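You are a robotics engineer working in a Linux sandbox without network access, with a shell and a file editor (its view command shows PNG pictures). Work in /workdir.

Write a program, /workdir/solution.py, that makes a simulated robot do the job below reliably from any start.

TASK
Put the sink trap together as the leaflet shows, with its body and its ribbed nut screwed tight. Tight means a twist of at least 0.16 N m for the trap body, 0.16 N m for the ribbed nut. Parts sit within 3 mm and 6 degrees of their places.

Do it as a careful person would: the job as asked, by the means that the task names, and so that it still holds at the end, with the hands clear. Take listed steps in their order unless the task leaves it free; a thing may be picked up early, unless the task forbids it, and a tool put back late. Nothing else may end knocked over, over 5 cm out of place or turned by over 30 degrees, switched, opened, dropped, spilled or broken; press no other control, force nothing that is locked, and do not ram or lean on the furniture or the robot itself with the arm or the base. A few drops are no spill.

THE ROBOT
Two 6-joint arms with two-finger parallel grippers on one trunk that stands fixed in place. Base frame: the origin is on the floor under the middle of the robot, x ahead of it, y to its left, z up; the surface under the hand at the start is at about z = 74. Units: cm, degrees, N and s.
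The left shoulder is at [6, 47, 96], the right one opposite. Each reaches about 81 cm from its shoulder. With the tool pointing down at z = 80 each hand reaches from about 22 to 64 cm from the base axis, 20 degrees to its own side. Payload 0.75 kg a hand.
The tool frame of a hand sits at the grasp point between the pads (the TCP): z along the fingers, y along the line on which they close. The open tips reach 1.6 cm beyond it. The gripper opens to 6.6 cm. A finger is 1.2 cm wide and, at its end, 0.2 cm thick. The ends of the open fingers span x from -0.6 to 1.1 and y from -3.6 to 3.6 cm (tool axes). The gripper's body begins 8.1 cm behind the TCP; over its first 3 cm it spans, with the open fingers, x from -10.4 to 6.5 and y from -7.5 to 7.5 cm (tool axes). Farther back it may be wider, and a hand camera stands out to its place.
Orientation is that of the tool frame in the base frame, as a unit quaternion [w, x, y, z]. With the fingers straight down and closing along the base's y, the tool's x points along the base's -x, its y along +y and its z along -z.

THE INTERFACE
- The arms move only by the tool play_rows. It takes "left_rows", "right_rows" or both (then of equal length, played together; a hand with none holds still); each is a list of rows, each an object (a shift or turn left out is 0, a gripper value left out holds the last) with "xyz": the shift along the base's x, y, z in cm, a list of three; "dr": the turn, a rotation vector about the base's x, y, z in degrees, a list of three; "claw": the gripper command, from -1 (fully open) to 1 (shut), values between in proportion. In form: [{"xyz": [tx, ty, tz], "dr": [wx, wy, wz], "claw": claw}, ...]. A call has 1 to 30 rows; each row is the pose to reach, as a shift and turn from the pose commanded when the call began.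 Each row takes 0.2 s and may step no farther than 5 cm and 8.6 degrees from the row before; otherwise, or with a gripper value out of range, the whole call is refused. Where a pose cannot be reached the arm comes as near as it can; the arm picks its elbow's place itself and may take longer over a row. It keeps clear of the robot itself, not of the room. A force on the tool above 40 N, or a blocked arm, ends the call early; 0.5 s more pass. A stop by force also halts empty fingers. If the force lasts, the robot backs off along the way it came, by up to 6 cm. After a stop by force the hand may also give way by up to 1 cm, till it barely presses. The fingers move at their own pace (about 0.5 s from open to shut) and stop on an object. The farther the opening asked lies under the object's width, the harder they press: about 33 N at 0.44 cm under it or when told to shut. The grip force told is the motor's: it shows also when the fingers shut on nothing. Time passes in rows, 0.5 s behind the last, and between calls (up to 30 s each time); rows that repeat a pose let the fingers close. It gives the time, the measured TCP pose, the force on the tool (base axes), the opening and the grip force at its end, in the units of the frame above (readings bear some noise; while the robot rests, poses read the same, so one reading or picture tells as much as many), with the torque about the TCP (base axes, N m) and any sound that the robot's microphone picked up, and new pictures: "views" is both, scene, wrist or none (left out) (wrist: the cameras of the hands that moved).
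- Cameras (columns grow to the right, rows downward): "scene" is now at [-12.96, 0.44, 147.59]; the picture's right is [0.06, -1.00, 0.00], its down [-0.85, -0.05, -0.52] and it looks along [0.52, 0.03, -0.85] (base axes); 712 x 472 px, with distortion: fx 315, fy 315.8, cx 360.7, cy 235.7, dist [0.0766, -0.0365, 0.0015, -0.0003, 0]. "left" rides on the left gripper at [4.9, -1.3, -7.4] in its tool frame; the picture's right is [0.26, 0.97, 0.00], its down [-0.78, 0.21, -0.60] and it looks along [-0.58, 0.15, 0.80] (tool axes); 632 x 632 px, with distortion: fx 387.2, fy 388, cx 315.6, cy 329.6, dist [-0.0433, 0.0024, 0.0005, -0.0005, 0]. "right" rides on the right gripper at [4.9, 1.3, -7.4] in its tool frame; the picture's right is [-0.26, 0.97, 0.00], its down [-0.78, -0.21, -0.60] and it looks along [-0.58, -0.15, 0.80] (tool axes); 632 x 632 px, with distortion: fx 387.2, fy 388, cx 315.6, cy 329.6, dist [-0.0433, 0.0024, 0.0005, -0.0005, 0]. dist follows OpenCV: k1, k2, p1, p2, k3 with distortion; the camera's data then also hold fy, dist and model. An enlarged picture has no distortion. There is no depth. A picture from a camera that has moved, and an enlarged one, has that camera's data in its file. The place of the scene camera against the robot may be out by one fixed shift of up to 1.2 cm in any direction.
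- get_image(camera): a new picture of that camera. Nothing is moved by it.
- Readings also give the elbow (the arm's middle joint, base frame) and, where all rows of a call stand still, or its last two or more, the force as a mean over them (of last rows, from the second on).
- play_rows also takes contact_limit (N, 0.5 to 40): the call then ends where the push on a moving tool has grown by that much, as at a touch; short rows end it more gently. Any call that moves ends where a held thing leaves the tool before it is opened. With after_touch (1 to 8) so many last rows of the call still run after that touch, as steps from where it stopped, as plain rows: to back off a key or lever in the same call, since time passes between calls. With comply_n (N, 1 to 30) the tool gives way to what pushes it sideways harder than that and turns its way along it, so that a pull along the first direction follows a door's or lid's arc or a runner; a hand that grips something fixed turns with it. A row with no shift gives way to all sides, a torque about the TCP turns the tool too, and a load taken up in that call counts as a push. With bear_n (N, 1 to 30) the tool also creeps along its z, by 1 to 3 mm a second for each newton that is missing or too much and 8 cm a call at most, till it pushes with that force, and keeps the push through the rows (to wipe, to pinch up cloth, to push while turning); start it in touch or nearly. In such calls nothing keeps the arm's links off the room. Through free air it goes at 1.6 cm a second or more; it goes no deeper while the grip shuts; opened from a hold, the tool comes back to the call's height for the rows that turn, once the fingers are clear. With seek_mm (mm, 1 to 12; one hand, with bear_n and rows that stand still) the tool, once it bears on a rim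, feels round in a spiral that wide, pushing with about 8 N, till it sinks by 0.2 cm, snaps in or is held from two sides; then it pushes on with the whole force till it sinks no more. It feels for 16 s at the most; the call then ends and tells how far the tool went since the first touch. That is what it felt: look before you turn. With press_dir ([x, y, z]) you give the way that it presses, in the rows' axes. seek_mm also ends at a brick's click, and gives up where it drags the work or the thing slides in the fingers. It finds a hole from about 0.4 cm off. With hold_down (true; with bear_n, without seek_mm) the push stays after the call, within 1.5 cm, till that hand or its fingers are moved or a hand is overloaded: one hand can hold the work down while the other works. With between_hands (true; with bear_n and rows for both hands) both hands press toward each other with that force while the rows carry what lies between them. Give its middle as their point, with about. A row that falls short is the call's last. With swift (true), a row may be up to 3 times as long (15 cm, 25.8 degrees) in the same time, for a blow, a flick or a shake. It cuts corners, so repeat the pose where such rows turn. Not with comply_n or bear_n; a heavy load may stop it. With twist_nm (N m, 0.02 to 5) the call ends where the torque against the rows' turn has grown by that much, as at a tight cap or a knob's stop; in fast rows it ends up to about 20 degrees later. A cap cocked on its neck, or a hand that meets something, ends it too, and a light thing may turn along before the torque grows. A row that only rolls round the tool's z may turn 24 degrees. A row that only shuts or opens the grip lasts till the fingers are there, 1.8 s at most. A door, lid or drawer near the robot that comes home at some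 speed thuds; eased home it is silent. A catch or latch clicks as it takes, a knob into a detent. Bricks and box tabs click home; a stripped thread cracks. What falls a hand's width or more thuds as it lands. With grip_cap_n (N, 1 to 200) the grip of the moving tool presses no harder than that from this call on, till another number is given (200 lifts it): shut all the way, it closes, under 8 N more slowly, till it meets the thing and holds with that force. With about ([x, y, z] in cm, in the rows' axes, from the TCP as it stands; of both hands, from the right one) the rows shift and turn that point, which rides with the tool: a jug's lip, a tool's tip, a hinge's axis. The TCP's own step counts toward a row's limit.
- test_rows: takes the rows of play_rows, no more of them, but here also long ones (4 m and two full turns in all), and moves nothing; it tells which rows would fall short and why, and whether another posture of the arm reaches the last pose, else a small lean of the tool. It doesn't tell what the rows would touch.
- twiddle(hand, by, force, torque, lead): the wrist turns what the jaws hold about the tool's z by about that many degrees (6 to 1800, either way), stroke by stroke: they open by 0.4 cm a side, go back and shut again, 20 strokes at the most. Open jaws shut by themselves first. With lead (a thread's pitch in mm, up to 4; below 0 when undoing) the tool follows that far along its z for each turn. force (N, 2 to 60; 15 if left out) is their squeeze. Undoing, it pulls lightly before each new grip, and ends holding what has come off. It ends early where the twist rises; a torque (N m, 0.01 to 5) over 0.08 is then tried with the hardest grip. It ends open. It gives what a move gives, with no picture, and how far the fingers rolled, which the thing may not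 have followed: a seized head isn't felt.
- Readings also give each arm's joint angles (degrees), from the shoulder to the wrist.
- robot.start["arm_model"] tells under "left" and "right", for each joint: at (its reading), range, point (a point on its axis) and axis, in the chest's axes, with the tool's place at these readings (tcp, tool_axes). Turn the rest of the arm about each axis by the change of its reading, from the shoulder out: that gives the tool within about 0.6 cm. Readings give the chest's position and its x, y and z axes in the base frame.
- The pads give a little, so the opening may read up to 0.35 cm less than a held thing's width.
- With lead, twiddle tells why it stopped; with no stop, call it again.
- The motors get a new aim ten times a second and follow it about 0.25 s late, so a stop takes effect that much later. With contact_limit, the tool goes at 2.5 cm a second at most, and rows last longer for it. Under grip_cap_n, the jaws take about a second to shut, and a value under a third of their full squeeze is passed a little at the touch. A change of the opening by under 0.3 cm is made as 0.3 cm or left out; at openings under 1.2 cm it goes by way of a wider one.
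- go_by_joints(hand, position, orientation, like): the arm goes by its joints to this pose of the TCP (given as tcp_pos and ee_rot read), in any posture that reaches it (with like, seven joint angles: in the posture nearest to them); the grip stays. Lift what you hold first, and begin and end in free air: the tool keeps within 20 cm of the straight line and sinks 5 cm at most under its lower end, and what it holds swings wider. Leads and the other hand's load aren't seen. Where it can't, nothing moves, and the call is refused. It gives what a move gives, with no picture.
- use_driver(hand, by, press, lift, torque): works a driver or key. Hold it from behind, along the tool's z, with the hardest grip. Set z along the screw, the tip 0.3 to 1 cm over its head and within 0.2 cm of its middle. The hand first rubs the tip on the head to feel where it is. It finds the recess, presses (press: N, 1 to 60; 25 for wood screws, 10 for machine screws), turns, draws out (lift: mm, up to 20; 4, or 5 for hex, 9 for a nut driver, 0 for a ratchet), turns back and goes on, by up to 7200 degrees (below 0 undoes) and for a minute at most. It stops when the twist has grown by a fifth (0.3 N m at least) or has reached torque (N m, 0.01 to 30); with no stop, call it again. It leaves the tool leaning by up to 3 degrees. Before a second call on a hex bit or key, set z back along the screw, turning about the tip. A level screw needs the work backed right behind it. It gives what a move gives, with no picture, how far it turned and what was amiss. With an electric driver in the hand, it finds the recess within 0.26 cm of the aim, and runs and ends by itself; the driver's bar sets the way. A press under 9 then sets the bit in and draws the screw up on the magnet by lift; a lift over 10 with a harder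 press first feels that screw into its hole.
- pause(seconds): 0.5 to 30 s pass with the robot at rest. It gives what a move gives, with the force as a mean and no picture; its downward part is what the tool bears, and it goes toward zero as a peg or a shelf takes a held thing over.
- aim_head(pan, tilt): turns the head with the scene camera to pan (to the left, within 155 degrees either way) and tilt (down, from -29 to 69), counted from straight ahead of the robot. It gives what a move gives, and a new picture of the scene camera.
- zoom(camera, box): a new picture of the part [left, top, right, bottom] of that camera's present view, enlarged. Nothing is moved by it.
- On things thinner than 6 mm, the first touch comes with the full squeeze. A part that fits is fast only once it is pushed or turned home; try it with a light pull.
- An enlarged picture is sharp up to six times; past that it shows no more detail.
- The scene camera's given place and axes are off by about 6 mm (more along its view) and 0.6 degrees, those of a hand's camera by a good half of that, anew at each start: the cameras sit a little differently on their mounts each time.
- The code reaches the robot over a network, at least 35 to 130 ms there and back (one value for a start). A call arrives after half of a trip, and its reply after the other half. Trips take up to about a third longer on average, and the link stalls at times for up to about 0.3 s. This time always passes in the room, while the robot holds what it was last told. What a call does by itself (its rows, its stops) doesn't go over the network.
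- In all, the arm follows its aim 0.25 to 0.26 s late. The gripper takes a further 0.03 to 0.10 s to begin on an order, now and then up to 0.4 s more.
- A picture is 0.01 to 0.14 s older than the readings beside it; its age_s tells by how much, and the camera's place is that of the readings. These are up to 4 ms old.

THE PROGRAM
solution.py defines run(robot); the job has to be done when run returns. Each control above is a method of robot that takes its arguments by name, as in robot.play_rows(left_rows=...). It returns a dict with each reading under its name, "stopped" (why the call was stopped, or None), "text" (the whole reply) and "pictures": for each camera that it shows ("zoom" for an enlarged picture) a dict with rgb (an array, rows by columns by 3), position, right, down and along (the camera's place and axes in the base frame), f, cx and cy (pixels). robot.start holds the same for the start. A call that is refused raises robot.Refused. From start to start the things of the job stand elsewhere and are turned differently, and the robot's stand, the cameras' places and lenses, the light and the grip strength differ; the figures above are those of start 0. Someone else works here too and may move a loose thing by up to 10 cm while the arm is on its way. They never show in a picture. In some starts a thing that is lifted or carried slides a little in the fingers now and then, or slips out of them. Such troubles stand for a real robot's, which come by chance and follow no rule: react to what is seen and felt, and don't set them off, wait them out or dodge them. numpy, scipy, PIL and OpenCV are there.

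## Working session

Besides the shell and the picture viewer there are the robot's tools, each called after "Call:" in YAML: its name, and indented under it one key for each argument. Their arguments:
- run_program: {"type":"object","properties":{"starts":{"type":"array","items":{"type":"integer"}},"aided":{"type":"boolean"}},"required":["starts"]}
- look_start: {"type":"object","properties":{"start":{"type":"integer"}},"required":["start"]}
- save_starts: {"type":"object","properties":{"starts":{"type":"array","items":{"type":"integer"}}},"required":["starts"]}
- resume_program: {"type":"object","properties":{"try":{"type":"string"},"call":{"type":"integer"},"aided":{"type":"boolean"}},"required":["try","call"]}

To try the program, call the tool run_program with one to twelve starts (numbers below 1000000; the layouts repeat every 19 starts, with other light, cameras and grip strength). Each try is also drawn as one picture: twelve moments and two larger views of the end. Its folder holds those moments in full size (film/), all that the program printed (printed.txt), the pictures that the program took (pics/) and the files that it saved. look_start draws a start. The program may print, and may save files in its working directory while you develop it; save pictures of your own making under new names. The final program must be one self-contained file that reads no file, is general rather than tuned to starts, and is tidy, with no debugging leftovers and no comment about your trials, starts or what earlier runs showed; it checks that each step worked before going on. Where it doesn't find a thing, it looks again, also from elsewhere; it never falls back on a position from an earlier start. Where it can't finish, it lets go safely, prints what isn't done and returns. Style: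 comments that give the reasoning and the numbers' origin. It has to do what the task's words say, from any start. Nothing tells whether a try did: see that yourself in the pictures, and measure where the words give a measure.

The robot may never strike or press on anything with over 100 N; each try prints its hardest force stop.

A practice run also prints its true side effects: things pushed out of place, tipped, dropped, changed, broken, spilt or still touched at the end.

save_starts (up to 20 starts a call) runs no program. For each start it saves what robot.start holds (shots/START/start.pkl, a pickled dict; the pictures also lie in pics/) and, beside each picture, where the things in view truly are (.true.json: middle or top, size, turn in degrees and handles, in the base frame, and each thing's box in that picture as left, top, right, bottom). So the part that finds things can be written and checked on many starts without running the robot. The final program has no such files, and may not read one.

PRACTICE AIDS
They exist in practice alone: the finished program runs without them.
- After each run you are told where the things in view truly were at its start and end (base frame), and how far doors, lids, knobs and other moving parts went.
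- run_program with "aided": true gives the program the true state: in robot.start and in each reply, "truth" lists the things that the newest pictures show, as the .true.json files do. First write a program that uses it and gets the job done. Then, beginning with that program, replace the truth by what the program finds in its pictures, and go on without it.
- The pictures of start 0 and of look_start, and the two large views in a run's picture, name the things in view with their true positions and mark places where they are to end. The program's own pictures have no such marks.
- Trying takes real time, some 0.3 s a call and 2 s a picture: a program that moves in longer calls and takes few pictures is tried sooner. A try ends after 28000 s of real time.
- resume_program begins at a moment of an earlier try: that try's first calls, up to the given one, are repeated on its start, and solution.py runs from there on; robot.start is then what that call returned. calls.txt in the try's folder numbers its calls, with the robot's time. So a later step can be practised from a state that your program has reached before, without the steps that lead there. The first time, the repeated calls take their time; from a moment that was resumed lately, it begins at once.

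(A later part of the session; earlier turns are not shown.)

```bash
cd /workdir && cat src/a_geom.py src/b_shapes.py src/c_vision.py
```

```text
import itertools

import cv2
import numpy as np
from scipy.spatial import ConvexHull
from scipy.spatial.transform import Rotation

# ------------------------------------------------------------------------------------------
# Geometry.  Lengths are in cm, angles in degrees, poses are 4 x 4 matrices in the base frame.
# ------------------------------------------------------------------------------------------
UP = np.array([0.0, 0.0, 1.0])
DOWN = np.diag([-1.0, 1.0, -1.0])       # the tool's axes with the fingers straight down


def turn(vector):
    """The rotation matrix of a rotation vector in degrees."""
    return cv2.Rodrigues(np.radians(np.array(vector, float)))[0]


def turn_of(matrix):
    """The rotation vector, in degrees, of a rotation matrix."""
    return np.degrees(Rotation.from_matrix(matrix).as_rotvec())


def yaw(angle):
    return turn([0, 0, angle])


def pitch(angle):
    return turn([0, angle, 0])


def pose(place=(0, 0, 0), axes=None):
    result = np.eye(4)
    result[:3, 3] = place
    if axes is not None:
        result[:3, :3] = axes
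    return result


def inverse(frame):
    return pose(-frame[:3, :3].T @ frame[:3, 3], frame[:3, :3].T)


def apply(frame, points):
    return np.asarray(points, float) @ frame[:3, :3].T + frame[:3, 3]


def about(point, vector, shift=(0, 0, 0)):
    """The motion that turns about a point and then shifts."""
    axes = turn(vector)
    return pose(np.asarray(point) - axes @ point + shift, axes)


def length(vector):
    return float(np.linalg.norm(vector))


def unit(vector):
    return np.asarray(vector, float) / max(length(vector), 1e-12)


def swing(start, end):
    """The shortest rotation vector that takes one direction into another."""
    normal = np.cross(start, end)
    return unit(normal) * np.degrees(np.arctan2(length(normal), np.dot(start, end)))


def lean(frame):
    """By how many degrees a frame's z leans from the vertical."""
    return length(swing(frame[:3, 2], UP))


def bearing(vector):
    return float(np.degrees(np.arctan2(vector[1], vector[0])))


def heading(angle):
    return np.array([np.cos(np.radians(angle)), np.sin(np.radians(angle)), 0.0])


def wrap(angle):
    return (angle + 180.0) % 360.0 - 180.0


# ------------------------------------------------------------------------------------------
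# The parts.  Each is made of turned solids, given by their section (radius, height).
# ------------------------------------------------------------------------------------------
class Lathe:
    """A solid of revolution about its z; the section runs anticlockwise round the material."""

    def __init__(self, section, frame=None, faint=()):
        self.frame = np.eye(4) if frame is None else frame
        self.start = np.array(section, float)
        self.end = np.roll(self.start, -1, 0)
        along = self.end - self.start
        self.normal = along[:, ::-1] * [1, -1] / np.linalg.norm(along, axis=1)[:, None]
        self.faint = faint          # corners that show no line unless they are the silhouette
        self.radius, (self.low, self.high) = self.start[:, 0].max(), np.sort(self.start[:, 1])[[0, -1]]

    def edges(self, eye, step):
        """Points, tangents and weights of the rims and silhouettes as seen from eye."""
        away, side = np.hypot(eye[0], eye[1]), np.arctan2(eye[1], eye[0])
        points, tangents, weights = [], [], []
        for i, ((r, z), (r2, z2), normal) in enumerate(zip(self.start, self.end, self.normal)):
            if r > 0.05:
                angle = side + np.linspace(0, 2 * np.pi, int(2 * np.pi * r / step) + 8, endpoint=False)
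                facing = [n[0] * (away * np.cos(angle - side) - r) + n[1] * (eye[2] - z) > 0
                          for n in (self.normal[i - 1], normal)]
                sharp = self.normal[i - 1] @ normal < 0.9 and i not in self.faint
                weight = np.where(facing[0] ^ facing[1], 1.0, 0.6 * (facing[0] & sharp))
                angle, weight = angle[weight > 0], weight[weight > 0]
                cos, sin = np.cos(angle), np.sin(angle)
                points.append(np.stack([r * cos, r * sin, np.full(len(cos), z)], 1))
                tangents.append(np.stack([-sin, cos, 0 * cos], 1))
                weights.append(weight)
            if normal[0] > 0.2:
                cos = (r - normal[1] * (eye[2] - z) / normal[0]) / max(away, 1e-6)
                size = np.hypot(r2 - r, z2 - z)
                count = int(round(size / step))
                for angle in (side + np.arccos(cos) * np.array([-1, 1]) if abs(cos) < 1 and count else ()):
                    a, b = (np.array([q * np.cos(angle), q * np.sin(angle), h]) for q, h in ((r, z), (r2, z2)))
                    points.append(a + (np.arange(count)[:, None] + 0.5) / count * (b - a))
                    tangents.append(np.tile((b - a) / size, (count, 1)))
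                    weights.append(np.ones(count))
        return np.concatenate(points), np.concatenate(tangents), np.concatenate(weights)

    def hides(self, eye, points):
        """Which points have this solid between themselves and the eye."""
        ray = eye - points
        ray /= np.linalg.norm(ray, axis=1)[:, None]
        # The solid is taken 0.1 mm thinner, so that it doesn't hide its own silhouette.
        (r0, z0), (r1, z1) = (self.start - 0.01 * self.normal).T, (self.end - 0.01 * self.normal).T
        p2 = (points[:, :2] ** 2).sum(1)[:, None]
        pd = (points[:, :2] * ray[:, :2]).sum(1)[:, None]
        d2 = (ray[:, :2] ** 2).sum(1)[:, None]
        pz, dz = points[:, 2:], ray[:, 2:]
        flat = np.abs(z1 - z0) < 1e-6
        with np.errstate(all="ignore"):
            t = (z0[flat] - pz) / dz
            radius = np.sqrt(p2 + 2 * t * pd + t * t * d2)
            hidden = ((t > 0.04) & ((radius - r0[flat]) * (radius - r1[flat]) < 0)).any(1)
            r0, z0, r1, z1 = r0[~flat], z0[~flat], r1[~flat], z1[~flat]
            slope = (r1 - r0) / (z1 - z0)
            here, grows = r0 + slope * (pz - z0), slope * dz
            a, b, c = d2 - grows ** 2, pd - here * grows, p2 - here ** 2
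            root = np.sqrt(b * b - a * c)
            for t in ((-b - root) / a, (-b + root) / a):
                z = pz + t * dz
                hidden |= ((t > 0.04) & ((z - z0) * (z - z1) < 0)).any(1)
        return hidden

    def distance(self, points):
        """From each point to the cylinder round the solid."""
        return np.maximum(np.hypot(points[:, 0], points[:, 1]) - self.radius,
                          np.maximum(self.low - points[:, 2], points[:, 2] - self.high))

    def skin(self):
        """Points about 1 cm apart on the surface."""
        points = []
        for a, b in zip(self.start, self.end):
            for r, z in np.linspace(a, b, int(length(b - a)) + 1, endpoint=False):
                points += [r * heading(angle) + z * UP for angle in np.arange(0, 360, 360 / int(6 * r + 1))]
        return np.array(points)


class Block:
    """The convex hull of some corners; lines are those of its edges that show as straight ones."""

    def __init__(self, corners, lines=()):
        self.frame = np.eye(4)
        self.corners = np.array(corners, float)
        self.hull = ConvexHull(self.corners)
        self.planes = np.unique(self.hull.equations.round(6), axis=0)
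        self.lines = lines
        self.radius, self.high = 0.0, 0.0

    def edges(self, eye, step):
        points, tangents = [np.zeros((0, 3))], [np.zeros((0, 3))]
        for first, second in self.lines:
            a, b = self.corners[first], self.corners[second]
            count = int(length(b - a) / step) + 1
            points.append(a + (np.arange(count)[:, None] + 0.5) / count * (b - a))
            tangents.append(np.tile(unit(b - a), (count, 1)))
        points = np.concatenate(points)
        return points, np.concatenate(tangents), np.ones(len(points))

    def hides(self, eye, points):
        """Clip each line of sight by the faces, taken 0.1 mm farther in: does a piece remain?"""
        here = points @ self.planes[:, :3].T + self.planes[:, 3] + 0.01
        there = self.planes[:, :3] @ eye + self.planes[:, 3] + 0.01
        with np.errstate(all="ignore"):
            crossing = here / (here - there)
        enters = np.where(here > 0, np.where(there < here, crossing, np.inf), 0).max(1)
        leaves = np.where((there > 0) & (here <= 0), crossing, 1).min(1)
        return enters < leaves

    def distance(self, points):
        return (points @ self.planes[:, :3].T + self.planes[:, 3]).max(1)

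    def skin(self):
        points = []
        for a, b, c in self.corners[self.hull.simplices]:
            count = int(max(length(b - a), length(c - a), length(c - b)) / 1.5) + 1
            points += [a + (i * (b - a) + j * (c - a)) / count
                       for i in range(count + 1) for j in range(count + 1 - i)]
        points = np.array(points)
        kept = np.unique(np.round(points / 1.2), axis=0, return_index=True)[1]
        return np.r_[self.corners, points[kept]]


def box(xs, ys, zs):
    return Block([(x, y, z) for x in xs for y in ys for z in zs])


class Shape:
    def __init__(self, name, *solids):
        self.name, self.solids = name, solids
        self.radius, self.height = solids[0].radius, solids[0].high
        self.middle = np.array([0, 0, self.height / 2])
        self.skin = np.concatenate([apply(solid.frame, solid.skin()) for solid in solids])
        self.centre = (self.skin.min(0) + self.skin.max(0)) / 2        # of the ball round it
        self.size = np.linalg.norm(self.skin - self.centre, axis=1).max()


# The sections were measured by fitting them to enlarged pictures of each part.
OUTLET_HEIGHT, OUTLET_REACH = 3.2, 5.8
BOWL = Shape("bowl", Lathe([(0, 0), (2.77, 0), (2.9, 0.18), (2.9, 4.2), (2.5, 4.2), (2.5, 5.4),
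                            (2.4, 5.6), (2.2, 5.6), (2.2, 0.35), (0, 0.35)], faint=(4, 5, 8)))
BASKET = Shape("basket", Lathe([(0, 0), (1.88, 0), (2.1, 4.3), (1.9, 4.3), (1.7, 0.25), (0.5, 0.25),
                                (0.5, 6.7), (0.36, 6.8), (0, 6.8)], faint=(4, 5)))
SEAL = Shape("seal", Lathe([(2.63, 0), (2.84, 0), (2.9, 0.07), (2.9, 0.32), (2.84, 0.4), (2.63, 0.4),
                            (2.56, 0.32), (2.56, 0.07)], faint=range(8)))
BODY = Shape("body", Lathe([(2.66, 0), (2.95, 0), (2.95, 5.2), (2.6, 5.8), (1.97, 5.8), (1.97, 7.94),
                            (1.92, 8), (1.65, 8), (1.65, 5.25), (2.66, 5.25)], faint=(5, 8, 9)),
             Lathe([(1.54, 2.7), (1.7, 2.7), (1.7, 4.8), (1.85, 4.8), (1.85, OUTLET_REACH),
                    (1.54, OUTLET_REACH)], pose([0, 0, OUTLET_HEIGHT], pitch(90)), faint=(0, 1, 2)))
PIPE = Shape("pipe", Lathe([(1.3, 0), (1.6, 0), (1.6, 8.5), (1.3, 8.5)]))
WASHER = Shape("washer", Lathe([(1.72, 0), (1.9, 0), (1.95, 0.08), (1.95, 0.5), (1.9, 0.6), (1.72, 0.6),
                                (1.64, 0.5), (1.64, 0.08)], faint=range(8)))
NUT = Shape("nut", Lathe([(2.1, 0), (2.46, 0), (2.46, 2.2), (1.66, 2.2), (1.66, 1.92), (2.1, 1.92)]))
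SOCKET = Shape("socket", Lathe([(1.7, 0), (2, 0), (2, 2.08), (2.5, 2.08), (2.8, 4), (2.22, 4), (2.1, 3.85),
                                (2.1, 2.1), (1.3, 2.1), (1.3, 1.8), (1.7, 1.8)], faint=(6,)))
GRID = Shape("grid", Lathe([(0, 0), (2, 0), (2, 1.5), (3, 1.5), (3, 1.68), (1.87, 1.8), (1.75, 1.62),
                            (1.75, 0.25), (0, 0.25)]))
STOPPER = Shape("stopper", Lathe([(0, 0), (1.55, 0), (1.7, 0.8), (1.6, 1), (0.45, 1), (0.45, 1.9),
                                  (0.9, 2.18), (0.9, 3.1), (0.6, 3.3), (0, 3.3)], faint=(2, 4)))
PARTS = (BOWL, BASKET, SEAL, BODY, PIPE, WASHER, NUT, SOCKET, GRID, STOPPER)     # the leaflet's order


def finger(side):
    """A finger in the tool frame with the hand shut, as fitted to the hand cameras' pictures."""
    blade = [(0.9, 0, 1.45), (-0.07, 0, 1.45), (0.9, 0.2, 1.45), (-0.07, 0.2, 1.45),
             (-2.37, 0.63, -5), (2.22, 0.63, -5), (2.22, 2.95, -5), (-2.37, 2.95, -5)]
    knuckle = [(x, y, z) for y in (0.63, 3.3) for x, z in
               ((1.8, -3.9), (2.85, -5), (2.8, -5.8), (2.2, -8.1), (-2.4, -8.1), (-2.4, -5))]
    return Shape("finger", Block(np.multiply(blade, [1, side, 1]), lines=((0, 1), (1, 4), (2, 6))),
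                 Block(np.multiply(knuckle, [1, side, 1])))


FINGERS = {side: finger(side) for side in (-1, 1)}
# The rail, the camera in use, the housing opposite it, and the motor up to the wrist.
PALM = Shape("palm", box((-3, 3), (-7.5, 7.5), (-11, -7.5)), box((3, 6.5), (-3, 3), (-11, -7)),
             box((-12, -3), (-3, 3), (-14, -8.1)), box((-4, 4), (-4.5, 4.5), (-22, -11)))
WIDEST = 6.6


def fingers_at(width):
    return [(FINGERS[side], pose([0, side * width / 2, 0])) for side in (-1, 1)]


# ------------------------------------------------------------------------------------------
# Seeing: the outlines of known shapes are fitted to the edges of pictures.
# ------------------------------------------------------------------------------------------
class View:
    """One picture, its camera and its edges."""

    def __init__(self, picture):
        self.rgb = np.ascontiguousarray(picture["rgb"])
        self.height, self.width = self.rgb.shape[:2]
        axes = np.array([picture["right"], picture["down"], picture["along"]], float).T
        self.pose = pose(picture["position"], Rotation.from_matrix(axes).as_matrix())
        self.focal = np.array([picture["f"], picture.get("fy") or picture["f"]], float)
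        self.centre = np.array([picture["cx"], picture["cy"]], float)
        self.dist = np.array(picture.get("dist", np.zeros(5)), float)
        self._edges = {}

    @property
    def place(self):
        return self.pose[:3, 3]

    def project(self, points):
        local = (np.atleast_2d(points) - self.place) @ self.pose[:3, :3]
        x, y = (local[:, :2] / np.maximum(local[:, 2:], 0.3)).T
        k1, k2, p1, p2, k3 = self.dist
        r2 = np.minimum(x * x + y * y, 2.5)     # the lens model folds back far outside the picture
        radial = 1 + r2 * (k1 + r2 * (k2 + r2 * k3))
        bent = np.stack([x * radial + 2 * p1 * x * y + p2 * (r2 + 2 * x * x),
                         y * radial + p1 * (r2 + 2 * y * y) + 2 * p2 * x * y], 1)
        return bent * self.focal + self.centre

    def rays(self, pixels):
        flat = (np.atleast_2d(pixels) - self.centre) / self.focal
        flat = cv2.undistortPoints(flat.reshape(-1, 1, 2), np.eye(3), self.dist).reshape(-1, 2)
        return np.c_[flat, np.ones(len(flat))] @ self.pose[:3, :3].T

    def on_level(self, pixels, level):
        rays = self.rays(pixels)
        return self.place + rays * ((level - self.place[2]) / rays[:, 2:])

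    def scale(self, point):
        """Pixels per cm at a point."""
        return self.focal[0] / max((point - self.place) @ self.pose[:3, 2], 1.0)

    def shows(self, pixels, margin=3):
        return np.all((pixels > margin) & (pixels < np.array([self.width, self.height]) - 1 - margin), 1)

    def edges(self, shrink=1):
        """The colour gradient's tensor (xx, xy, yy), in units of the picture's own grain."""
        if shrink not in self._edges:
            # The logarithm makes an edge in the shade count like one in the light.
            image = np.log(self.rgb.astype(np.float32) + 30)
            if shrink > 1:
                image = cv2.GaussianBlur(image, (0, 0), 0.4 * shrink)[::shrink, ::shrink]
            image = cv2.GaussianBlur(image, (0, 0), 0.9)
            dx, dy = cv2.Sobel(image, -1, 1, 0, scale=1 / 8), cv2.Sobel(image, -1, 0, 1, scale=1 / 8)
            tensor = np.stack([(dx * dx).mean(2), (dx * dy).mean(2), (dy * dy).mean(2)], 2)
            grain = max(3.0 * np.sqrt(np.median(tensor[..., 0] + tensor[..., 2])), 0.012)
            self._edges[shrink] = tensor / np.float32(grain ** 2)
        return self._edges[shrink]


def edge_strength(tensor, nx, ny):
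    """The gradient across a line with this normal, less what runs along it (clutter has both)."""
    xx, xy, yy = tensor[..., 0], tensor[..., 1], tensor[..., 2]
    across = np.maximum(nx * nx * xx + 2 * nx * ny * xy + ny * ny * yy, 0)
    return np.maximum(np.sqrt(across) - 1.5 * np.sqrt(np.maximum(xx + yy - across, 0)), 0)


def saturate(strength):
    return strength ** 2 / (strength ** 2 + 1)


class Thing:
    """Shapes that move as one, at a pose."""

    def __init__(self, members, at):
        self.members = members
        self.shape = members[0][0]
        self.pose = at.copy()
        self.match = self.seen = 0.0        # the share of its visible outline on edges; its length
        self.evidence = None                # the normal equations of the last fit

    @property
    def middle(self):
        return apply(self.pose, self.shape.middle)

    def solids(self):
        return [(solid, self.pose @ at @ solid.frame) for shape, at in self.members
                for solid in shape.solids]

    def motion_to(self, other):
        """The shift of its middle and the turn that would bring it to another pose."""
        return np.r_[apply(other, self.shape.middle) - self.middle,
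                     turn_of(other[:3, :3] @ self.pose[:3, :3].T)]

    def may_hide(self, eye, other):
        """Do the balls round the two overlap as seen from eye?"""
        sights = [apply(thing.pose, thing.shape.centre) - eye for thing in (self, other)]
        spans = [np.arcsin(min(1.0, max(shape.size + length(at[:3, 3]) for shape, at in thing.members)
                               / length(sight))) for thing, sight in zip((self, other), sights)]
        return max(spans) > 1.5 or np.arccos(np.clip(unit(sights[0]) @ unit(sights[1]), -1, 1)) < sum(spans)

    def outline(self, view, others=(), spacing=7.0):
        """Visible edge points: in space, in the picture, their normals there, their weights."""
        step = max(spacing / view.scale(self.middle), 0.08)
        solids = self.solids()
        found = []
        for solid, at in solids:
            points, tangents, weights = solid.edges(apply(inverse(at), view.place), step)
            found.append((apply(at, points), tangents @ at[:3, :3].T, weights))
        points, tangents, weights = (np.concatenate(column) for column in zip(*found))
        keep = view.shows(view.project(points)) & ((points - view.place) @ view.pose[:3, 2] > 1)
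        for solid, at in solids + [s for other in others for s in other.solids()]:
            back = inverse(at)
            keep[keep] = ~solid.hides(apply(back, view.place), apply(back, points[keep]))
        points, tangents, weights = points[keep], tangents[keep], weights[keep]
        pixels = view.project(points)
        along = view.project(points + 0.01 * tangents) - pixels
        size = np.maximum(np.linalg.norm(along, axis=1), 1e-9)
        normals = np.stack([-along[:, 1], along[:, 0]], 1) / size[:, None]
        # Points that crowd in the picture, where an edge runs away from the camera, count less.
        weights = weights * np.minimum(size / (0.01 * view.scale(self.middle)), 1.0) * step
        return points, pixels, normals, weights


def nearest_edges(view, pixels, normals, reach):
    """For each point the offset along its normal to the likeliest edge, and how clear that is."""
    shrink = 1 if reach < 7 else 2 if reach < 16 else 4
    half = int(np.ceil(2.2 * reach / shrink)) + 1
    offsets = np.arange(-half, half + 1, dtype=np.float32)
    tensor = 0
    for slide in (-1.5, 0, 1.5):        # three parallel probes average out the grain
        start = pixels / shrink + slide * normals[:, ::-1] * [1, -1]
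        grid = (start[:, None] + offsets[None, :, None] * normals[:, None]).astype(np.float32)
        tensor = tensor + cv2.remap(view.edges(shrink), grid, None, cv2.INTER_LINEAR) / 3
    strength = edge_strength(tensor, normals[:, :1], normals[:, 1:])
    before, here, after = strength[:, :-2], strength[:, 1:-1], strength[:, 2:]
    fine = np.clip(0.5 * (before - after) / np.minimum(before - 2 * here + after, -1e-6), -0.5, 0.5)
    where = (offsets[1:-1] + fine) * shrink
    merit = ((here >= before) & (here > after)) * saturate(here) * np.exp(-0.5 * (where / reach) ** 2)
    best = np.argmax(merit * (1 + here) ** 0.25, 1)
    rows = np.arange(len(best))
    return where[rows, best], merit[rows, best]


def slide_search(view, thing, others, reach, count=3):
    """The best shifts across the view, up to reach cm, that lay the outline on edges."""
    scale = view.scale(thing.middle)
    shrink = int(max(1, round(scale * 0.07)))       # 0.7 mm a pixel resolves the thinnest rims
    _, pixels, normals, weights = thing.outline(view, others, spacing=4.0 * shrink)
    if len(pixels) < 8:
        return []
    span = int(np.ceil(reach * scale / shrink))
    key = ("layers", shrink, span)
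    if key not in view._edges:
        layers = []
        for angle in np.arange(12) * np.pi / 12:
            layer = saturate(edge_strength(view.edges(shrink), np.cos(angle), np.sin(angle)))
            layers.append(np.pad(cv2.GaussianBlur(layer.astype(np.float32), (0, 0), 0.8), span + 1))
        view._edges[key] = layers
    layers = view._edges[key]
    bins = np.round(np.arctan2(normals[:, 1], normals[:, 0]) / (np.pi / 12)).astype(int) % 12
    total = np.zeros((2 * span + 1, 2 * span + 1), np.float32)
    for (u, v), k, weight in zip(np.round(pixels / shrink).astype(int) + 1, bins, weights):
        total += np.float32(weight) * layers[k][v:v + 2 * span + 1, u:u + 2 * span + 1]
    total /= weights.sum()
    peaks = np.argwhere(total >= cv2.dilate(total, np.ones((5, 5))))
    peaks = sorted(peaks, key=lambda peak: -total[tuple(peak)])[:count]
    middle = view.project(thing.middle)[0]
    distance = length(thing.middle - view.place)
    result = []
    for row, column in peaks:
        ray = unit(view.rays(middle + np.array([column - span, row - span]) * shrink)[0])
        # The view is turned, not shifted, onto the edges: that keeps the outline's shape.
        result.append((float(total[row, column]),
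                       about(view.place, swing((thing.middle - view.place) / distance, ray))))
    return result


def outline_slope(view, middle, points, pixels, normals):
    """By how many pixels each point of an outline moves outward with a shift and a turn."""
    slope = np.stack([((view.project(points + 0.01 * axis) - pixels) * normals).sum(1)
                      for axis in np.eye(3)], 1) / 0.01
    return np.c_[slope, np.radians(np.cross(points - middle, slope))]


def settle(view, thing, others, expected, doubt, reaches=(0.2, 0.12, 0.07, 0.04, 0.03)):
    """Gauss-Newton steps that pull the outline onto the edges within reach (cm), against a spring
    toward the expected pose that is as soft as the doubt (a covariance) about it."""
    stiffness = np.linalg.inv(doubt)
    thing.match = thing.seen = 0.0
    for reach in reaches:
        middle = thing.middle
        points, pixels, normals, weights = thing.outline(view, others)
        if len(points) < 8:
            return
        scale = view.scale(middle)
        misses, merits = nearest_edges(view, pixels, normals, max(reach * scale, 1.0))
        # An edge is good to about 0.1 mm plus half a pixel, anew along each cm of outline.
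        noise = 0.01 * scale + 0.5
        rows, misses = outline_slope(view, middle, points, pixels, normals) / noise, misses / noise
        robust = weights * merits
        for width in (4.0, 2.0, 1.2, 1.2):
            normal, pull = rows.T @ (rows * robust[:, None]), rows.T @ (robust * misses)
            step = np.linalg.solve(normal + stiffness, pull + stiffness @ thing.motion_to(expected))
            robust = weights * merits / (1 + ((misses - rows @ step) / (width * max(1, reach / 0.05))) ** 2)
        thing.pose = about(middle, step[3:], step[:3]) @ thing.pose
        thing.evidence = normal, pull - normal @ step
    _, pixels, normals, weights = thing.outline(view, others)
    if len(pixels) >= 8:
        thing.seen = weights.sum()
        thing.match = weights @ nearest_edges(view, pixels, normals, 0.02 * scale + 0.7)[1] / thing.seen


def locate(view, thing, others, doubt):
    """Find a thing near its pose: slide a few likely outlines over the view, settle the best."""
    expected, middle = thing.pose, thing.middle
    sight = unit(middle - view.place)
    across = np.eye(3) - np.outer(sight, sight)
    reach = 2 * np.sqrt(np.linalg.eigvalsh(across @ doubt[:3, :3] @ across)[-1])
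    others = [other for other in others if other.may_hide(view.place, thing)]
    points, pixels, normals, _ = thing.outline(view, others)
    if len(points) < 8:
        return
    # The ways in which the doubt changes the outline's form by more than 0.6 mm are tried out.
    rows = outline_slope(view, middle, points, pixels, normals)
    rows = (rows - normals @ np.linalg.lstsq(normals, rows, rcond=None)[0]) / view.scale(middle)
    root = np.linalg.cholesky(doubt)
    sizes, ways = np.linalg.eigh(root.T @ rows.T @ rows @ root / len(rows))
    found = []
    for motion in [np.zeros(6)] + [share * root @ way for size, way in zip(sizes, ways.T)
                                   if size > 0.06 ** 2 for share in (-0.8, 0.8)]:
        thing.pose = about(middle, motion[3:], motion[:3]) @ expected
        found += [(merit, move @ thing.pose) for merit, move in slide_search(view, thing, others, reach)]
    found.sort(key=lambda entry: -entry[0])
    best = (0.0, 0.0, expected, None)
    for start in [start for merit, start in found[:4] if merit > 0.7 * found[0][0]] + [expected]:
        thing.pose = start
        settle(view, thing, others, expected, doubt)
        if thing.match > best[0]:
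            best = (thing.match, thing.seen, thing.pose, thing.evidence)
    thing.match, thing.seen, thing.pose, thing.evidence = best
```

```bash
cd /workdir && cat src/d_belief.py src/e_arm.py src/f_world.py
```

```text
# ------------------------------------------------------------------------------------------
# Knowing: one Kalman filter holds the errors of the arms and cameras and the parts' poses.
# ------------------------------------------------------------------------------------------
class Belief:
    """The joint covariance of items that have six numbers each and can be nudged."""

    def __init__(self):
        self.items = []
        self.cov = np.zeros((0, 0))

    def add(self, item, spread):
        item.slot = slice(len(self.cov), len(self.cov) + 6)
        self.items.append(item)
        self.cov = np.pad(self.cov, (0, 6))
        self.loosen(item, spread)
        return item

    def loosen(self, item, spread, hinge=None):
        """Add doubt; that of a frame's turn is about the hinge, a point in its carrier's frame."""
        root = np.diag(spread * np.ones(6))
        if hinge is not None:
            root[:3, 3:] = np.radians(np.cross(root[3:, 3:], apply(item.local, item.pivot) - hinge)).T
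        self.cov[item.slot, item.slot] += root @ root.T

    def forget(self, item, spread, hinge=None):
        self.cov[item.slot] = self.cov[:, item.slot] = 0
        self.loosen(item, spread, hinge)

    def nudge(self, change):
        for item in self.items:
            item.nudge(change[item.slot])


class Angles:
    """One number for each joint of an arm."""

    def __init__(self, value=0.0):
        self.value = np.full(6, value)

    def nudge(self, change):
        self.value = self.value + change


class Frame:
    """A pose in the base frame or, with a carrier, in that arm's tool frame.  Its six numbers
    are a shift along these axes and a turn about the pivot."""

    def __init__(self, local, pivot=(0, 0, 0), carrier=None):
        self.local, self.pivot, self.carrier = local, pivot, carrier

    @property
    def pose(self):
        return self.carrier.pose @ self.local if self.carrier else self.local

    def nudge(self, change):
        self.local = about(apply(self.local, self.pivot), change[3:], change[:3]) @ self.local

    def slope(self, point, size):
        """How a point that rides on this frame shifts and turns with each number of the belief."""
        result = self.carrier.slope(point, size) if self.carrier else np.zeros((6, size))
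        axes = self.carrier.pose[:3, :3] if self.carrier else np.eye(3)
        lever = point - apply(self.pose, self.pivot)
        result[:, self.slot] = np.block([[axes, np.radians(np.cross(axes.T, lever)).T],
                                         [np.zeros((3, 3)), axes]])
        return result


class Camera(Frame):
    """The pose that comes with a picture is only the first guess: its error changes with the
    wrist's roll, while the joint angles and a learnt mount give the pose to 0.2 mm."""

    def __init__(self, name, picture, carrier=None):
        self.name, self.wide = name, View(picture)
        super().__init__(inverse(carrier.pose) @ self.wide.pose if carrier else self.wide.pose, carrier=carrier)


class Part(Frame):
    def __init__(self, shape, members=None, carrier=None):
        super().__init__(np.eye(4), shape.middle, carrier)
        self.shape, self.members = shape, members or [(shape, np.eye(4))]
        self.found = False          # whether its pose is known at all
        self.fitted = False         # whether it is in its place in the trap
        self.holder = None          # the arm that holds it

    def thing(self):
        return Thing(self.members, self.pose)


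# ------------------------------------------------------------------------------------------
# Moving.  The joints are waist, shoulder, elbow, forearm roll, wrist pitch and tool roll.
# ------------------------------------------------------------------------------------------
UPPER_ARM, FOREARM, HAND, CRANK = 30.59, 30.0, 19.97, 11.23     # from the robot's arm_model
# Inside the joints' ranges, and clear of the stretched elbow and the straight wrist.
LOWEST = np.array([-170, -95, 24, -168, 12, -172])
HIGHEST = np.array([170, 66, 170, 168, 120, 172])
MIRRORED = np.array([1, 0, 0, 1, 0, 1])     # the left arm reads these joints the other way round


class Arm:
    """One arm.  Its poses and angles are the true ones as far as they are known, not the read."""

    def __init__(self, robot, side, belief):
        self.robot, self.side, self.belief = robot, side, belief
        self.sign = 1 if side == "left" else -1
        self.shoulder = np.array(robot.start["chest position"]) + [6, 47 * self.sign, 0]
        self.offset = belief.add(Angles(), [1.0, 1.5, 1.5, 2.5, 2.5, 2.5])      # true less read
        self.note(robot.start)
        self.command = self.read.copy()     # the angles that the robot is commanding
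        self.slack = 0.1                    # the waist's friction as a shift of the tool; it is learnt
        self.trace = []
        self.load = None                    # the part that it holds
        self.parked = False
        self.other = self.reply = self.stopped = None

    def note(self, reply):
        def reading(name):
            return reply[f"{self.side}_{name}"]
        w, x, y, z = reading("ee_rot")
        axes = Rotation.from_quat([x, y, z, w]).as_matrix()
        # The angles and the quaternion are rounded to 0.1 degree and the place to 0.1 mm;
        # together they give the angles several times finer.
        told = np.array(reading("joint angles"))[[0, 1, 3, 4, 5, 6]] * np.where(MIRRORED, -self.sign, 1)
        tool, weights = self.tool(told), np.array([[8.0]] * 3 + [[1.0]] * 3)
        miss = np.r_[reading("tcp_pos") - tool[:3, 3], turn_of(axes @ tool[:3, :3].T)]
        slope = self.jacobian(told, tool[:3, 3]) * weights
        self.read = told + np.linalg.solve(slope.T @ slope + np.eye(6), slope.T @ (miss * weights[:, 0]))
        self.read_pose = self.tool(self.read)
        self.force = np.array(reply.get(f"{self.side}_mean force", reading("force")), float)
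        self.torque = np.array(reading("torque"), float)
        self.width = reading("gripper_width")

    def chain(self, angles):
        """The tool's pose, and each joint's axis and a point on it."""
        waist = yaw(angles[0])
        fore = waist @ pitch(angles[1] + angles[2])
        rolled = fore @ yaw(angles[3])
        tool = rolled @ pitch(angles[4]) @ yaw(angles[5])
        elbow = self.shoulder + UPPER_ARM * (waist @ pitch(angles[1] + CRANK))[:, 2]
        wrist = elbow + FOREARM * fore[:, 2]
        return (pose(wrist + HAND * tool[:, 2], tool),
                np.array([UP, waist[:, 1], waist[:, 1], fore[:, 2], rolled[:, 1], tool[:, 2]]),
                np.array([self.shoulder, self.shoulder, elbow, wrist, wrist, wrist]))

    def tool(self, angles):
        return self.chain(angles)[0]

    def solve(self, tool):
        """The angles for a pose of the tool, elbow up; out of reach, those of the stretched arm."""
        to_wrist = tool[:3, 3] - HAND * tool[:3, 2] - self.shoulder
        bend = np.arccos(min((to_wrist @ to_wrist - UPPER_ARM ** 2 - FOREARM ** 2)
                             / (2 * UPPER_ARM * FOREARM), 1.0))
        waist = bearing(to_wrist)
        shoulder = np.degrees(np.arctan2(length(to_wrist[:2]), to_wrist[2]) - np.arctan2(
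            FOREARM * np.sin(bend), UPPER_ARM + FOREARM * np.cos(bend))) - CRANK
        elbow = np.degrees(bend) + CRANK
        rest = (yaw(waist) @ pitch(shoulder + elbow)).T @ tool[:3, :3]
        return np.r_[waist, shoulder, elbow, np.degrees([np.arctan2(rest[1, 2], rest[0, 2]),
                                                         np.arccos(np.clip(rest[2, 2], -1, 1)),
                                                         np.arctan2(rest[2, 1], -rest[2, 0])])]

    def freedom(self, angles):
        """How many degrees the angles are from the nearest limit."""
        read = angles - self.offset.value
        return min((read - LOWEST).min(), (HIGHEST - read).min())

    @property
    def angles(self):
        return self.read + self.offset.value

    @property
    def pose(self):
        return self.tool(self.angles)

    def jacobian(self, angles, point):
        _, axes, origins = self.chain(angles)
        return np.r_[np.radians(np.cross(axes, point - origins)).T, axes.T]

    def slope(self, point, size):
        result = np.zeros((6, size))
        result[:, self.offset.slot] = self.jacobian(self.angles, point)
        return result

    def call(self, control, **arguments):
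        self.reply = control(**arguments)
        self.stopped = self.reply.get("stopped")
        self.note(self.reply)
        self.other.note(self.reply)

    def play(self, rows, **options):
        self.call(self.robot.play_rows, **{f"{self.side}_rows": rows}, **options)
        if self.stopped:
            self.settle()

    def send(self, commands, **options):
        """Command a list of angles, in rows that the robot takes.  False if it stopped early."""
        before, chain = self.read, [self.command]
        for command in commands:
            step = inverse(self.tool(chain[-1])) @ self.tool(command)
            count = int(max(length(step[:3, 3]) / 4.5, length(turn_of(step[:3, :3])) / 8)) + 1
            chain += list(np.linspace(chain[-1], command, count + 1)[1:])
        self.command = chain[-1]
        for first in range(0, len(chain) - 1, 30):
            start, *poses = [self.tool(command) for command in chain[first:first + 31]]
            self.play([{"xyz": (at[:3, 3] - start[:3, 3]).tolist(),
                        "dr": turn_of(at[:3, :3] @ start[:3, :3].T).tolist()} for at in poses], **options)
            if self.stopped:
                break
        # The offsets change a little with posture.
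        self.belief.loosen(self.offset, 0.01 * np.sqrt(np.abs(self.read - before)[:3].sum()))
        return not self.stopped

    def settle(self):
        """Rows count from a commanded pose that the robot doesn't tell at the start or after a
        stop.  This sets it outright, to what holds the arm where it is."""
        self.command, stopped = self.read + self.lead(self.read, 0), self.stopped
        tool = self.tool(self.command)
        self.call(self.robot.go_by_joints, hand=self.side, position=tool[:3, 3].tolist(),
                  orientation=np.roll(Rotation.from_matrix(tool[:3, :3]).as_quat(), 1).tolist())
        self.stopped = stopped

    def lead(self, angles, ways):
        """By how much the command has to lie beyond joints that turn these ways (-1 to 1).  The
        sag and the friction were measured by coming to many postures from both sides."""
        reach = length((self.chain(angles)[2][3] - self.shoulder)[:2])
        sideways = np.prod(np.sin(np.radians(angles[3:5])))
        sag = np.array([0, 0.03 * reach, 0.33, -0.38 * sideways, 0.06, 0])
        return np.array([0.18, 0.27 + 0.019 * reach, 0.36, 0.18, 0.3, 0.2]) * ways - sag

    def follow(self, path, sinking=False, **options):
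        """Go through a list of angles.  The command leads each moving joint by its friction, so
        that the joint itself keeps to the path.  In the end the lead is taken back, or the joint
        would creep on; with sinking, the joints that will lower the tool keep theirs."""
        goals = np.array(path) - self.offset.value
        ways = np.clip(np.diff(np.r_[[self.read], goals], axis=0) / 0.03, -1, 1)
        ways[-1] = np.clip((goals[-1] - np.r_[[self.read], goals][-4:][0]) / 0.03, -1, 1)
        kept = ways[-1] * sinking * (np.abs(self.sinking(path[-1])) > 0.1)
        commands = [goal + self.lead(goal, way) for goal, way in zip(goals, ways)]
        done = self.send(commands + commands[-1:] + [goals[-1] + self.lead(goals[-1], kept)], **options)
        if done and np.abs(self.read - goals[-1]).max() > 2.5:      # it is held up, or out of reach
            self.settle()
            self.stopped, done = "it fell short", False
        return done

    def sinking(self, angles):
        """How the joints turn for each cm that the tool sinks."""
        return self.solve(pose(-UP) @ self.tool(angles)) - angles

    def run_up(self, tool):
        """The end of a path that arrives with the joints already turning as they do in sinking."""
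        end = self.solve(tool)
        back = np.clip(5 * self.sinking(end), -0.6, 0.6)
        return [end - back * share for share in (1, 1, 0.67, 0.33, 0)]

    def shift(self, steps, **options):
        """Rows that only shift: they scatter by 0.3 mm, rows that also turn by three times that."""
        self.command = self.solve(pose(steps[-1]) @ self.tool(self.command))
        self.play([{"xyz": [float(x) for x in step]} for step in steps], **options)

    def as_read(self, step):
        """The shift that has to be commanded for a true one."""
        change = np.linalg.solve(self.jacobian(self.angles, self.pose[:3, 3]), np.r_[step, 0, 0, 0])
        return (self.jacobian(self.read, self.read_pose[:3, 3]) @ change)[:3]

    def behind(self):
        """How far the tool stays above where its command would sink it in free air.  Each cm of
        that is a push of about 10 N, and it is far steadier than the force reading."""
        ways = np.sign(self.sinking(self.angles))
        return self.read_pose[2, 3] - self.tool(self.command - self.lead(self.read, ways))[2, 3]

    def glide(self, goal, point=(0, 0, 0), within=0.03, longest=1.0, give=0.45):
        """Sink in steps till a point of the tool frame is at goal, steering sideways on the way.
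        Returns False if the tool stays behind its command by give (cm), which means that it bears."""
        for _ in range(30):
            here = apply(self.pose, point)
            miss = goal - here
            if miss[2] > -0.08:
                break
            outward = heading(self.angles[0])
            across = np.cross(UP, outward)
            sideways = miss @ across * (abs(miss @ across) > within)
            step = 0.7 * (miss @ outward) * outward + sideways * across
            step[2] = min(max(miss[2], -np.clip(-0.4 * miss[2], 0.25, longest)) + 0.7 * self.behind(), -0.12)
            # The waist rests amid its friction; a brief extra shift takes it to the edge and over.
            nudge = across * np.sign(sideways) * self.slack
            step = self.as_read(step)
            self.shift([0.5 * step + nudge, step + nudge, step + nudge, step])
            overshoot = ((apply(self.pose, point) - here) @ across - sideways) * np.sign(sideways)
            self.slack = float(np.clip(self.slack - 0.25 * overshoot, 0.03, 0.25))
            self.trace.append((miss, step, self.behind(), self.force))
            if self.stopped or self.behind() > give:
                return False
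        return True

    def sidestep(self, goal, point):
        """Shift on the level till a point of the tool frame is at goal, or just past it."""
        way = unit((goal - apply(self.pose, point)) * [1, 1, 0])
        for _ in range(6):
            miss = (goal - apply(self.pose, point)) @ way
            if miss < 0.04:
                break
            step, nudge = self.as_read(0.8 * miss * way), self.slack * way
            self.shift([0.5 * step + nudge, step + nudge, step + nudge, step])

    def by_joints(self, start, end):
        """A path that turns all joints evenly, starting and ending gently."""
        far = length(self.tool(end)[:3, 3] - self.tool(start)[:3, 3])
        count = int(max(far / 2.2, np.abs(end - start).max() / 4.5)) + 2
        return [start + (end - start) * (1 - np.cos(np.pi * i / count)) / 2 for i in range(1, count + 1)]

    def straight(self, start, end, step=0.8):
        """A path on which the tool goes in a straight line between two poses."""
        shift, vector = end[:3, 3] - start[:3, 3], turn_of(end[:3, :3] @ start[:3, :3].T)
        count = int(max(length(shift) / step, length(vector) / 4)) + 1
        return [self.solve(about(start[:3, 3], vector * i / count, shift * i / count) @ start)
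                for i in range(1, count + 1)]

    def open_to(self, width, **options):
        self.play([{"claw": float(np.clip(1 - 2 * width / WIDEST, -1, 1))}] * 3, **options)


# ------------------------------------------------------------------------------------------
# The workplace: where things are, from the pictures.
# ------------------------------------------------------------------------------------------
TABLE, BOARD = 74.0, 74.8       # the board is 8 mm thick
STANDING = (1.0, 1.0, 0.02, 0.1, 0.1, 0.0)      # how well a part on the board is known at first


class World:
    def __init__(self, robot):
        self.robot, self.belief = robot, Belief()
        self.arms = [Arm(robot, side, self.belief) for side in ("left", "right")]
        for arm, other in zip(self.arms, self.arms[::-1]):
            arm.other = other
            # The task gives the mounts' errors: some 3 mm and 0.3 degrees.
            arm.camera = self.belief.add(Camera(arm.side, robot.start["pictures"][arm.side], arm),
                                         [0.3, 0.3, 0.4, 0.3, 0.3, 0.3])
            arm.fingers = self.belief.add(Part(FINGERS[1], fingers_at(WIDEST), arm), 0.0)
        for arm in self.arms:
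            arm.settle()
        picture = robot.aim_head(pan=0, tilt=50)["pictures"]["scene"]
        self.scene = self.belief.add(Camera("scene", picture), [1.0, 1.0, 1.0, 0.7, 0.7, 0.7])
        self.parts = {shape: self.belief.add(Part(shape), 0.0) for shape in PARTS}
        self.board = None       # its near right and far left corners
        self.rests = []         # points on the bars that the rings lie on

    def picture(self, camera, points=None):
        """A new view from a camera: all of it, or enlarged round some points."""
        wide = camera.wide
        if points is None:
            view = View(self.robot.get_image(camera=camera.name)["pictures"][camera.name])
        else:
            wide.pose = camera.pose
            pixels, size = wide.project(points), np.array([wide.width, wide.height])
            low, high = np.clip(pixels.min(0), 0, size), np.clip(pixels.max(0), 0, size)
            half = size * np.clip(((high - low) / size).max(), 1 / 6, 1) / 2
            middle = np.clip((low + high) / 2, half, size - half)
            frame = np.r_[middle - half, middle + half].astype(int).tolist()
            view = View(self.robot.zoom(camera=camera.name, box=frame)["pictures"]["zoom"])
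        view.camera, view.pose = camera, camera.pose
        return view

    def in_the_way(self, camera, part):
        """All that may hide a part from a camera."""
        things = [other.thing() for other in self.parts.values() if other.found and other is not part]
        for arm in self.arms:
            if part is not arm.fingers:
                things.append(Thing(fingers_at(arm.width), arm.pose))
            if camera is not arm.camera:
                things.append(Thing([(PALM, np.eye(4))], arm.pose))
        return things

    def doubt(self, camera, part):
        """How the part's pose against the camera hangs on the belief, and its covariance."""
        middle, size = apply(part.pose, part.pivot), len(self.belief.cov)
        slope = part.slope(middle, size) - camera.slope(middle, size)
        return slope, slope @ self.belief.cov @ slope.T

    def measure(self, view, part, least=0.5):
        """Look for a part in a view near where it is believed to be, and learn from the fit."""
        camera = view.camera
        view.pose = camera.pose
        thing = part.thing()
        sight = thing.middle - view.place
        # What the edges' noise doesn't cover: the models' sizes tell the distance to 0.5 %.
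        floor = np.diag(np.square([0.01] * 3 + [0.3] * 3))
        floor[:3, :3] += 0.005 ** 2 * np.outer(sight, sight)
        locate(view, thing, self.in_the_way(camera, part), 2.5 * self.doubt(camera, part)[1] + 9 * floor)
        part.match, part.surprise = thing.match, 0.0
        if thing.match < least or thing.seen < 6:
            return False
        normal, pull = thing.evidence
        normal = normal + 1e-6 * np.eye(6)
        fit, total = inverse(view.pose) @ thing.pose, np.zeros(len(self.belief.cov))
        for _ in range(3):      # the first errors are several degrees, so the update is iterated
            view.pose = camera.pose
            slope, doubt = self.doubt(camera, part)
            evidence = pull + normal @ (part.thing().motion_to(view.pose @ fit) + slope @ total)
            blend = np.linalg.inv(np.eye(6) + normal @ (doubt + floor))
            part.surprise = np.linalg.solve(normal, evidence) @ blend @ evidence
            if part.surprise > 40 and not total.any():      # chance gives some 6, hardly ever 25
                return False
            gain = self.belief.cov @ slope.T @ blend
            self.belief.nudge(gain @ evidence - total)
            total = gain @ evidence
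        cov = self.belief.cov - gain @ normal @ slope @ self.belief.cov
        self.belief.cov = (cov + cov.T) / 2
        return True
```

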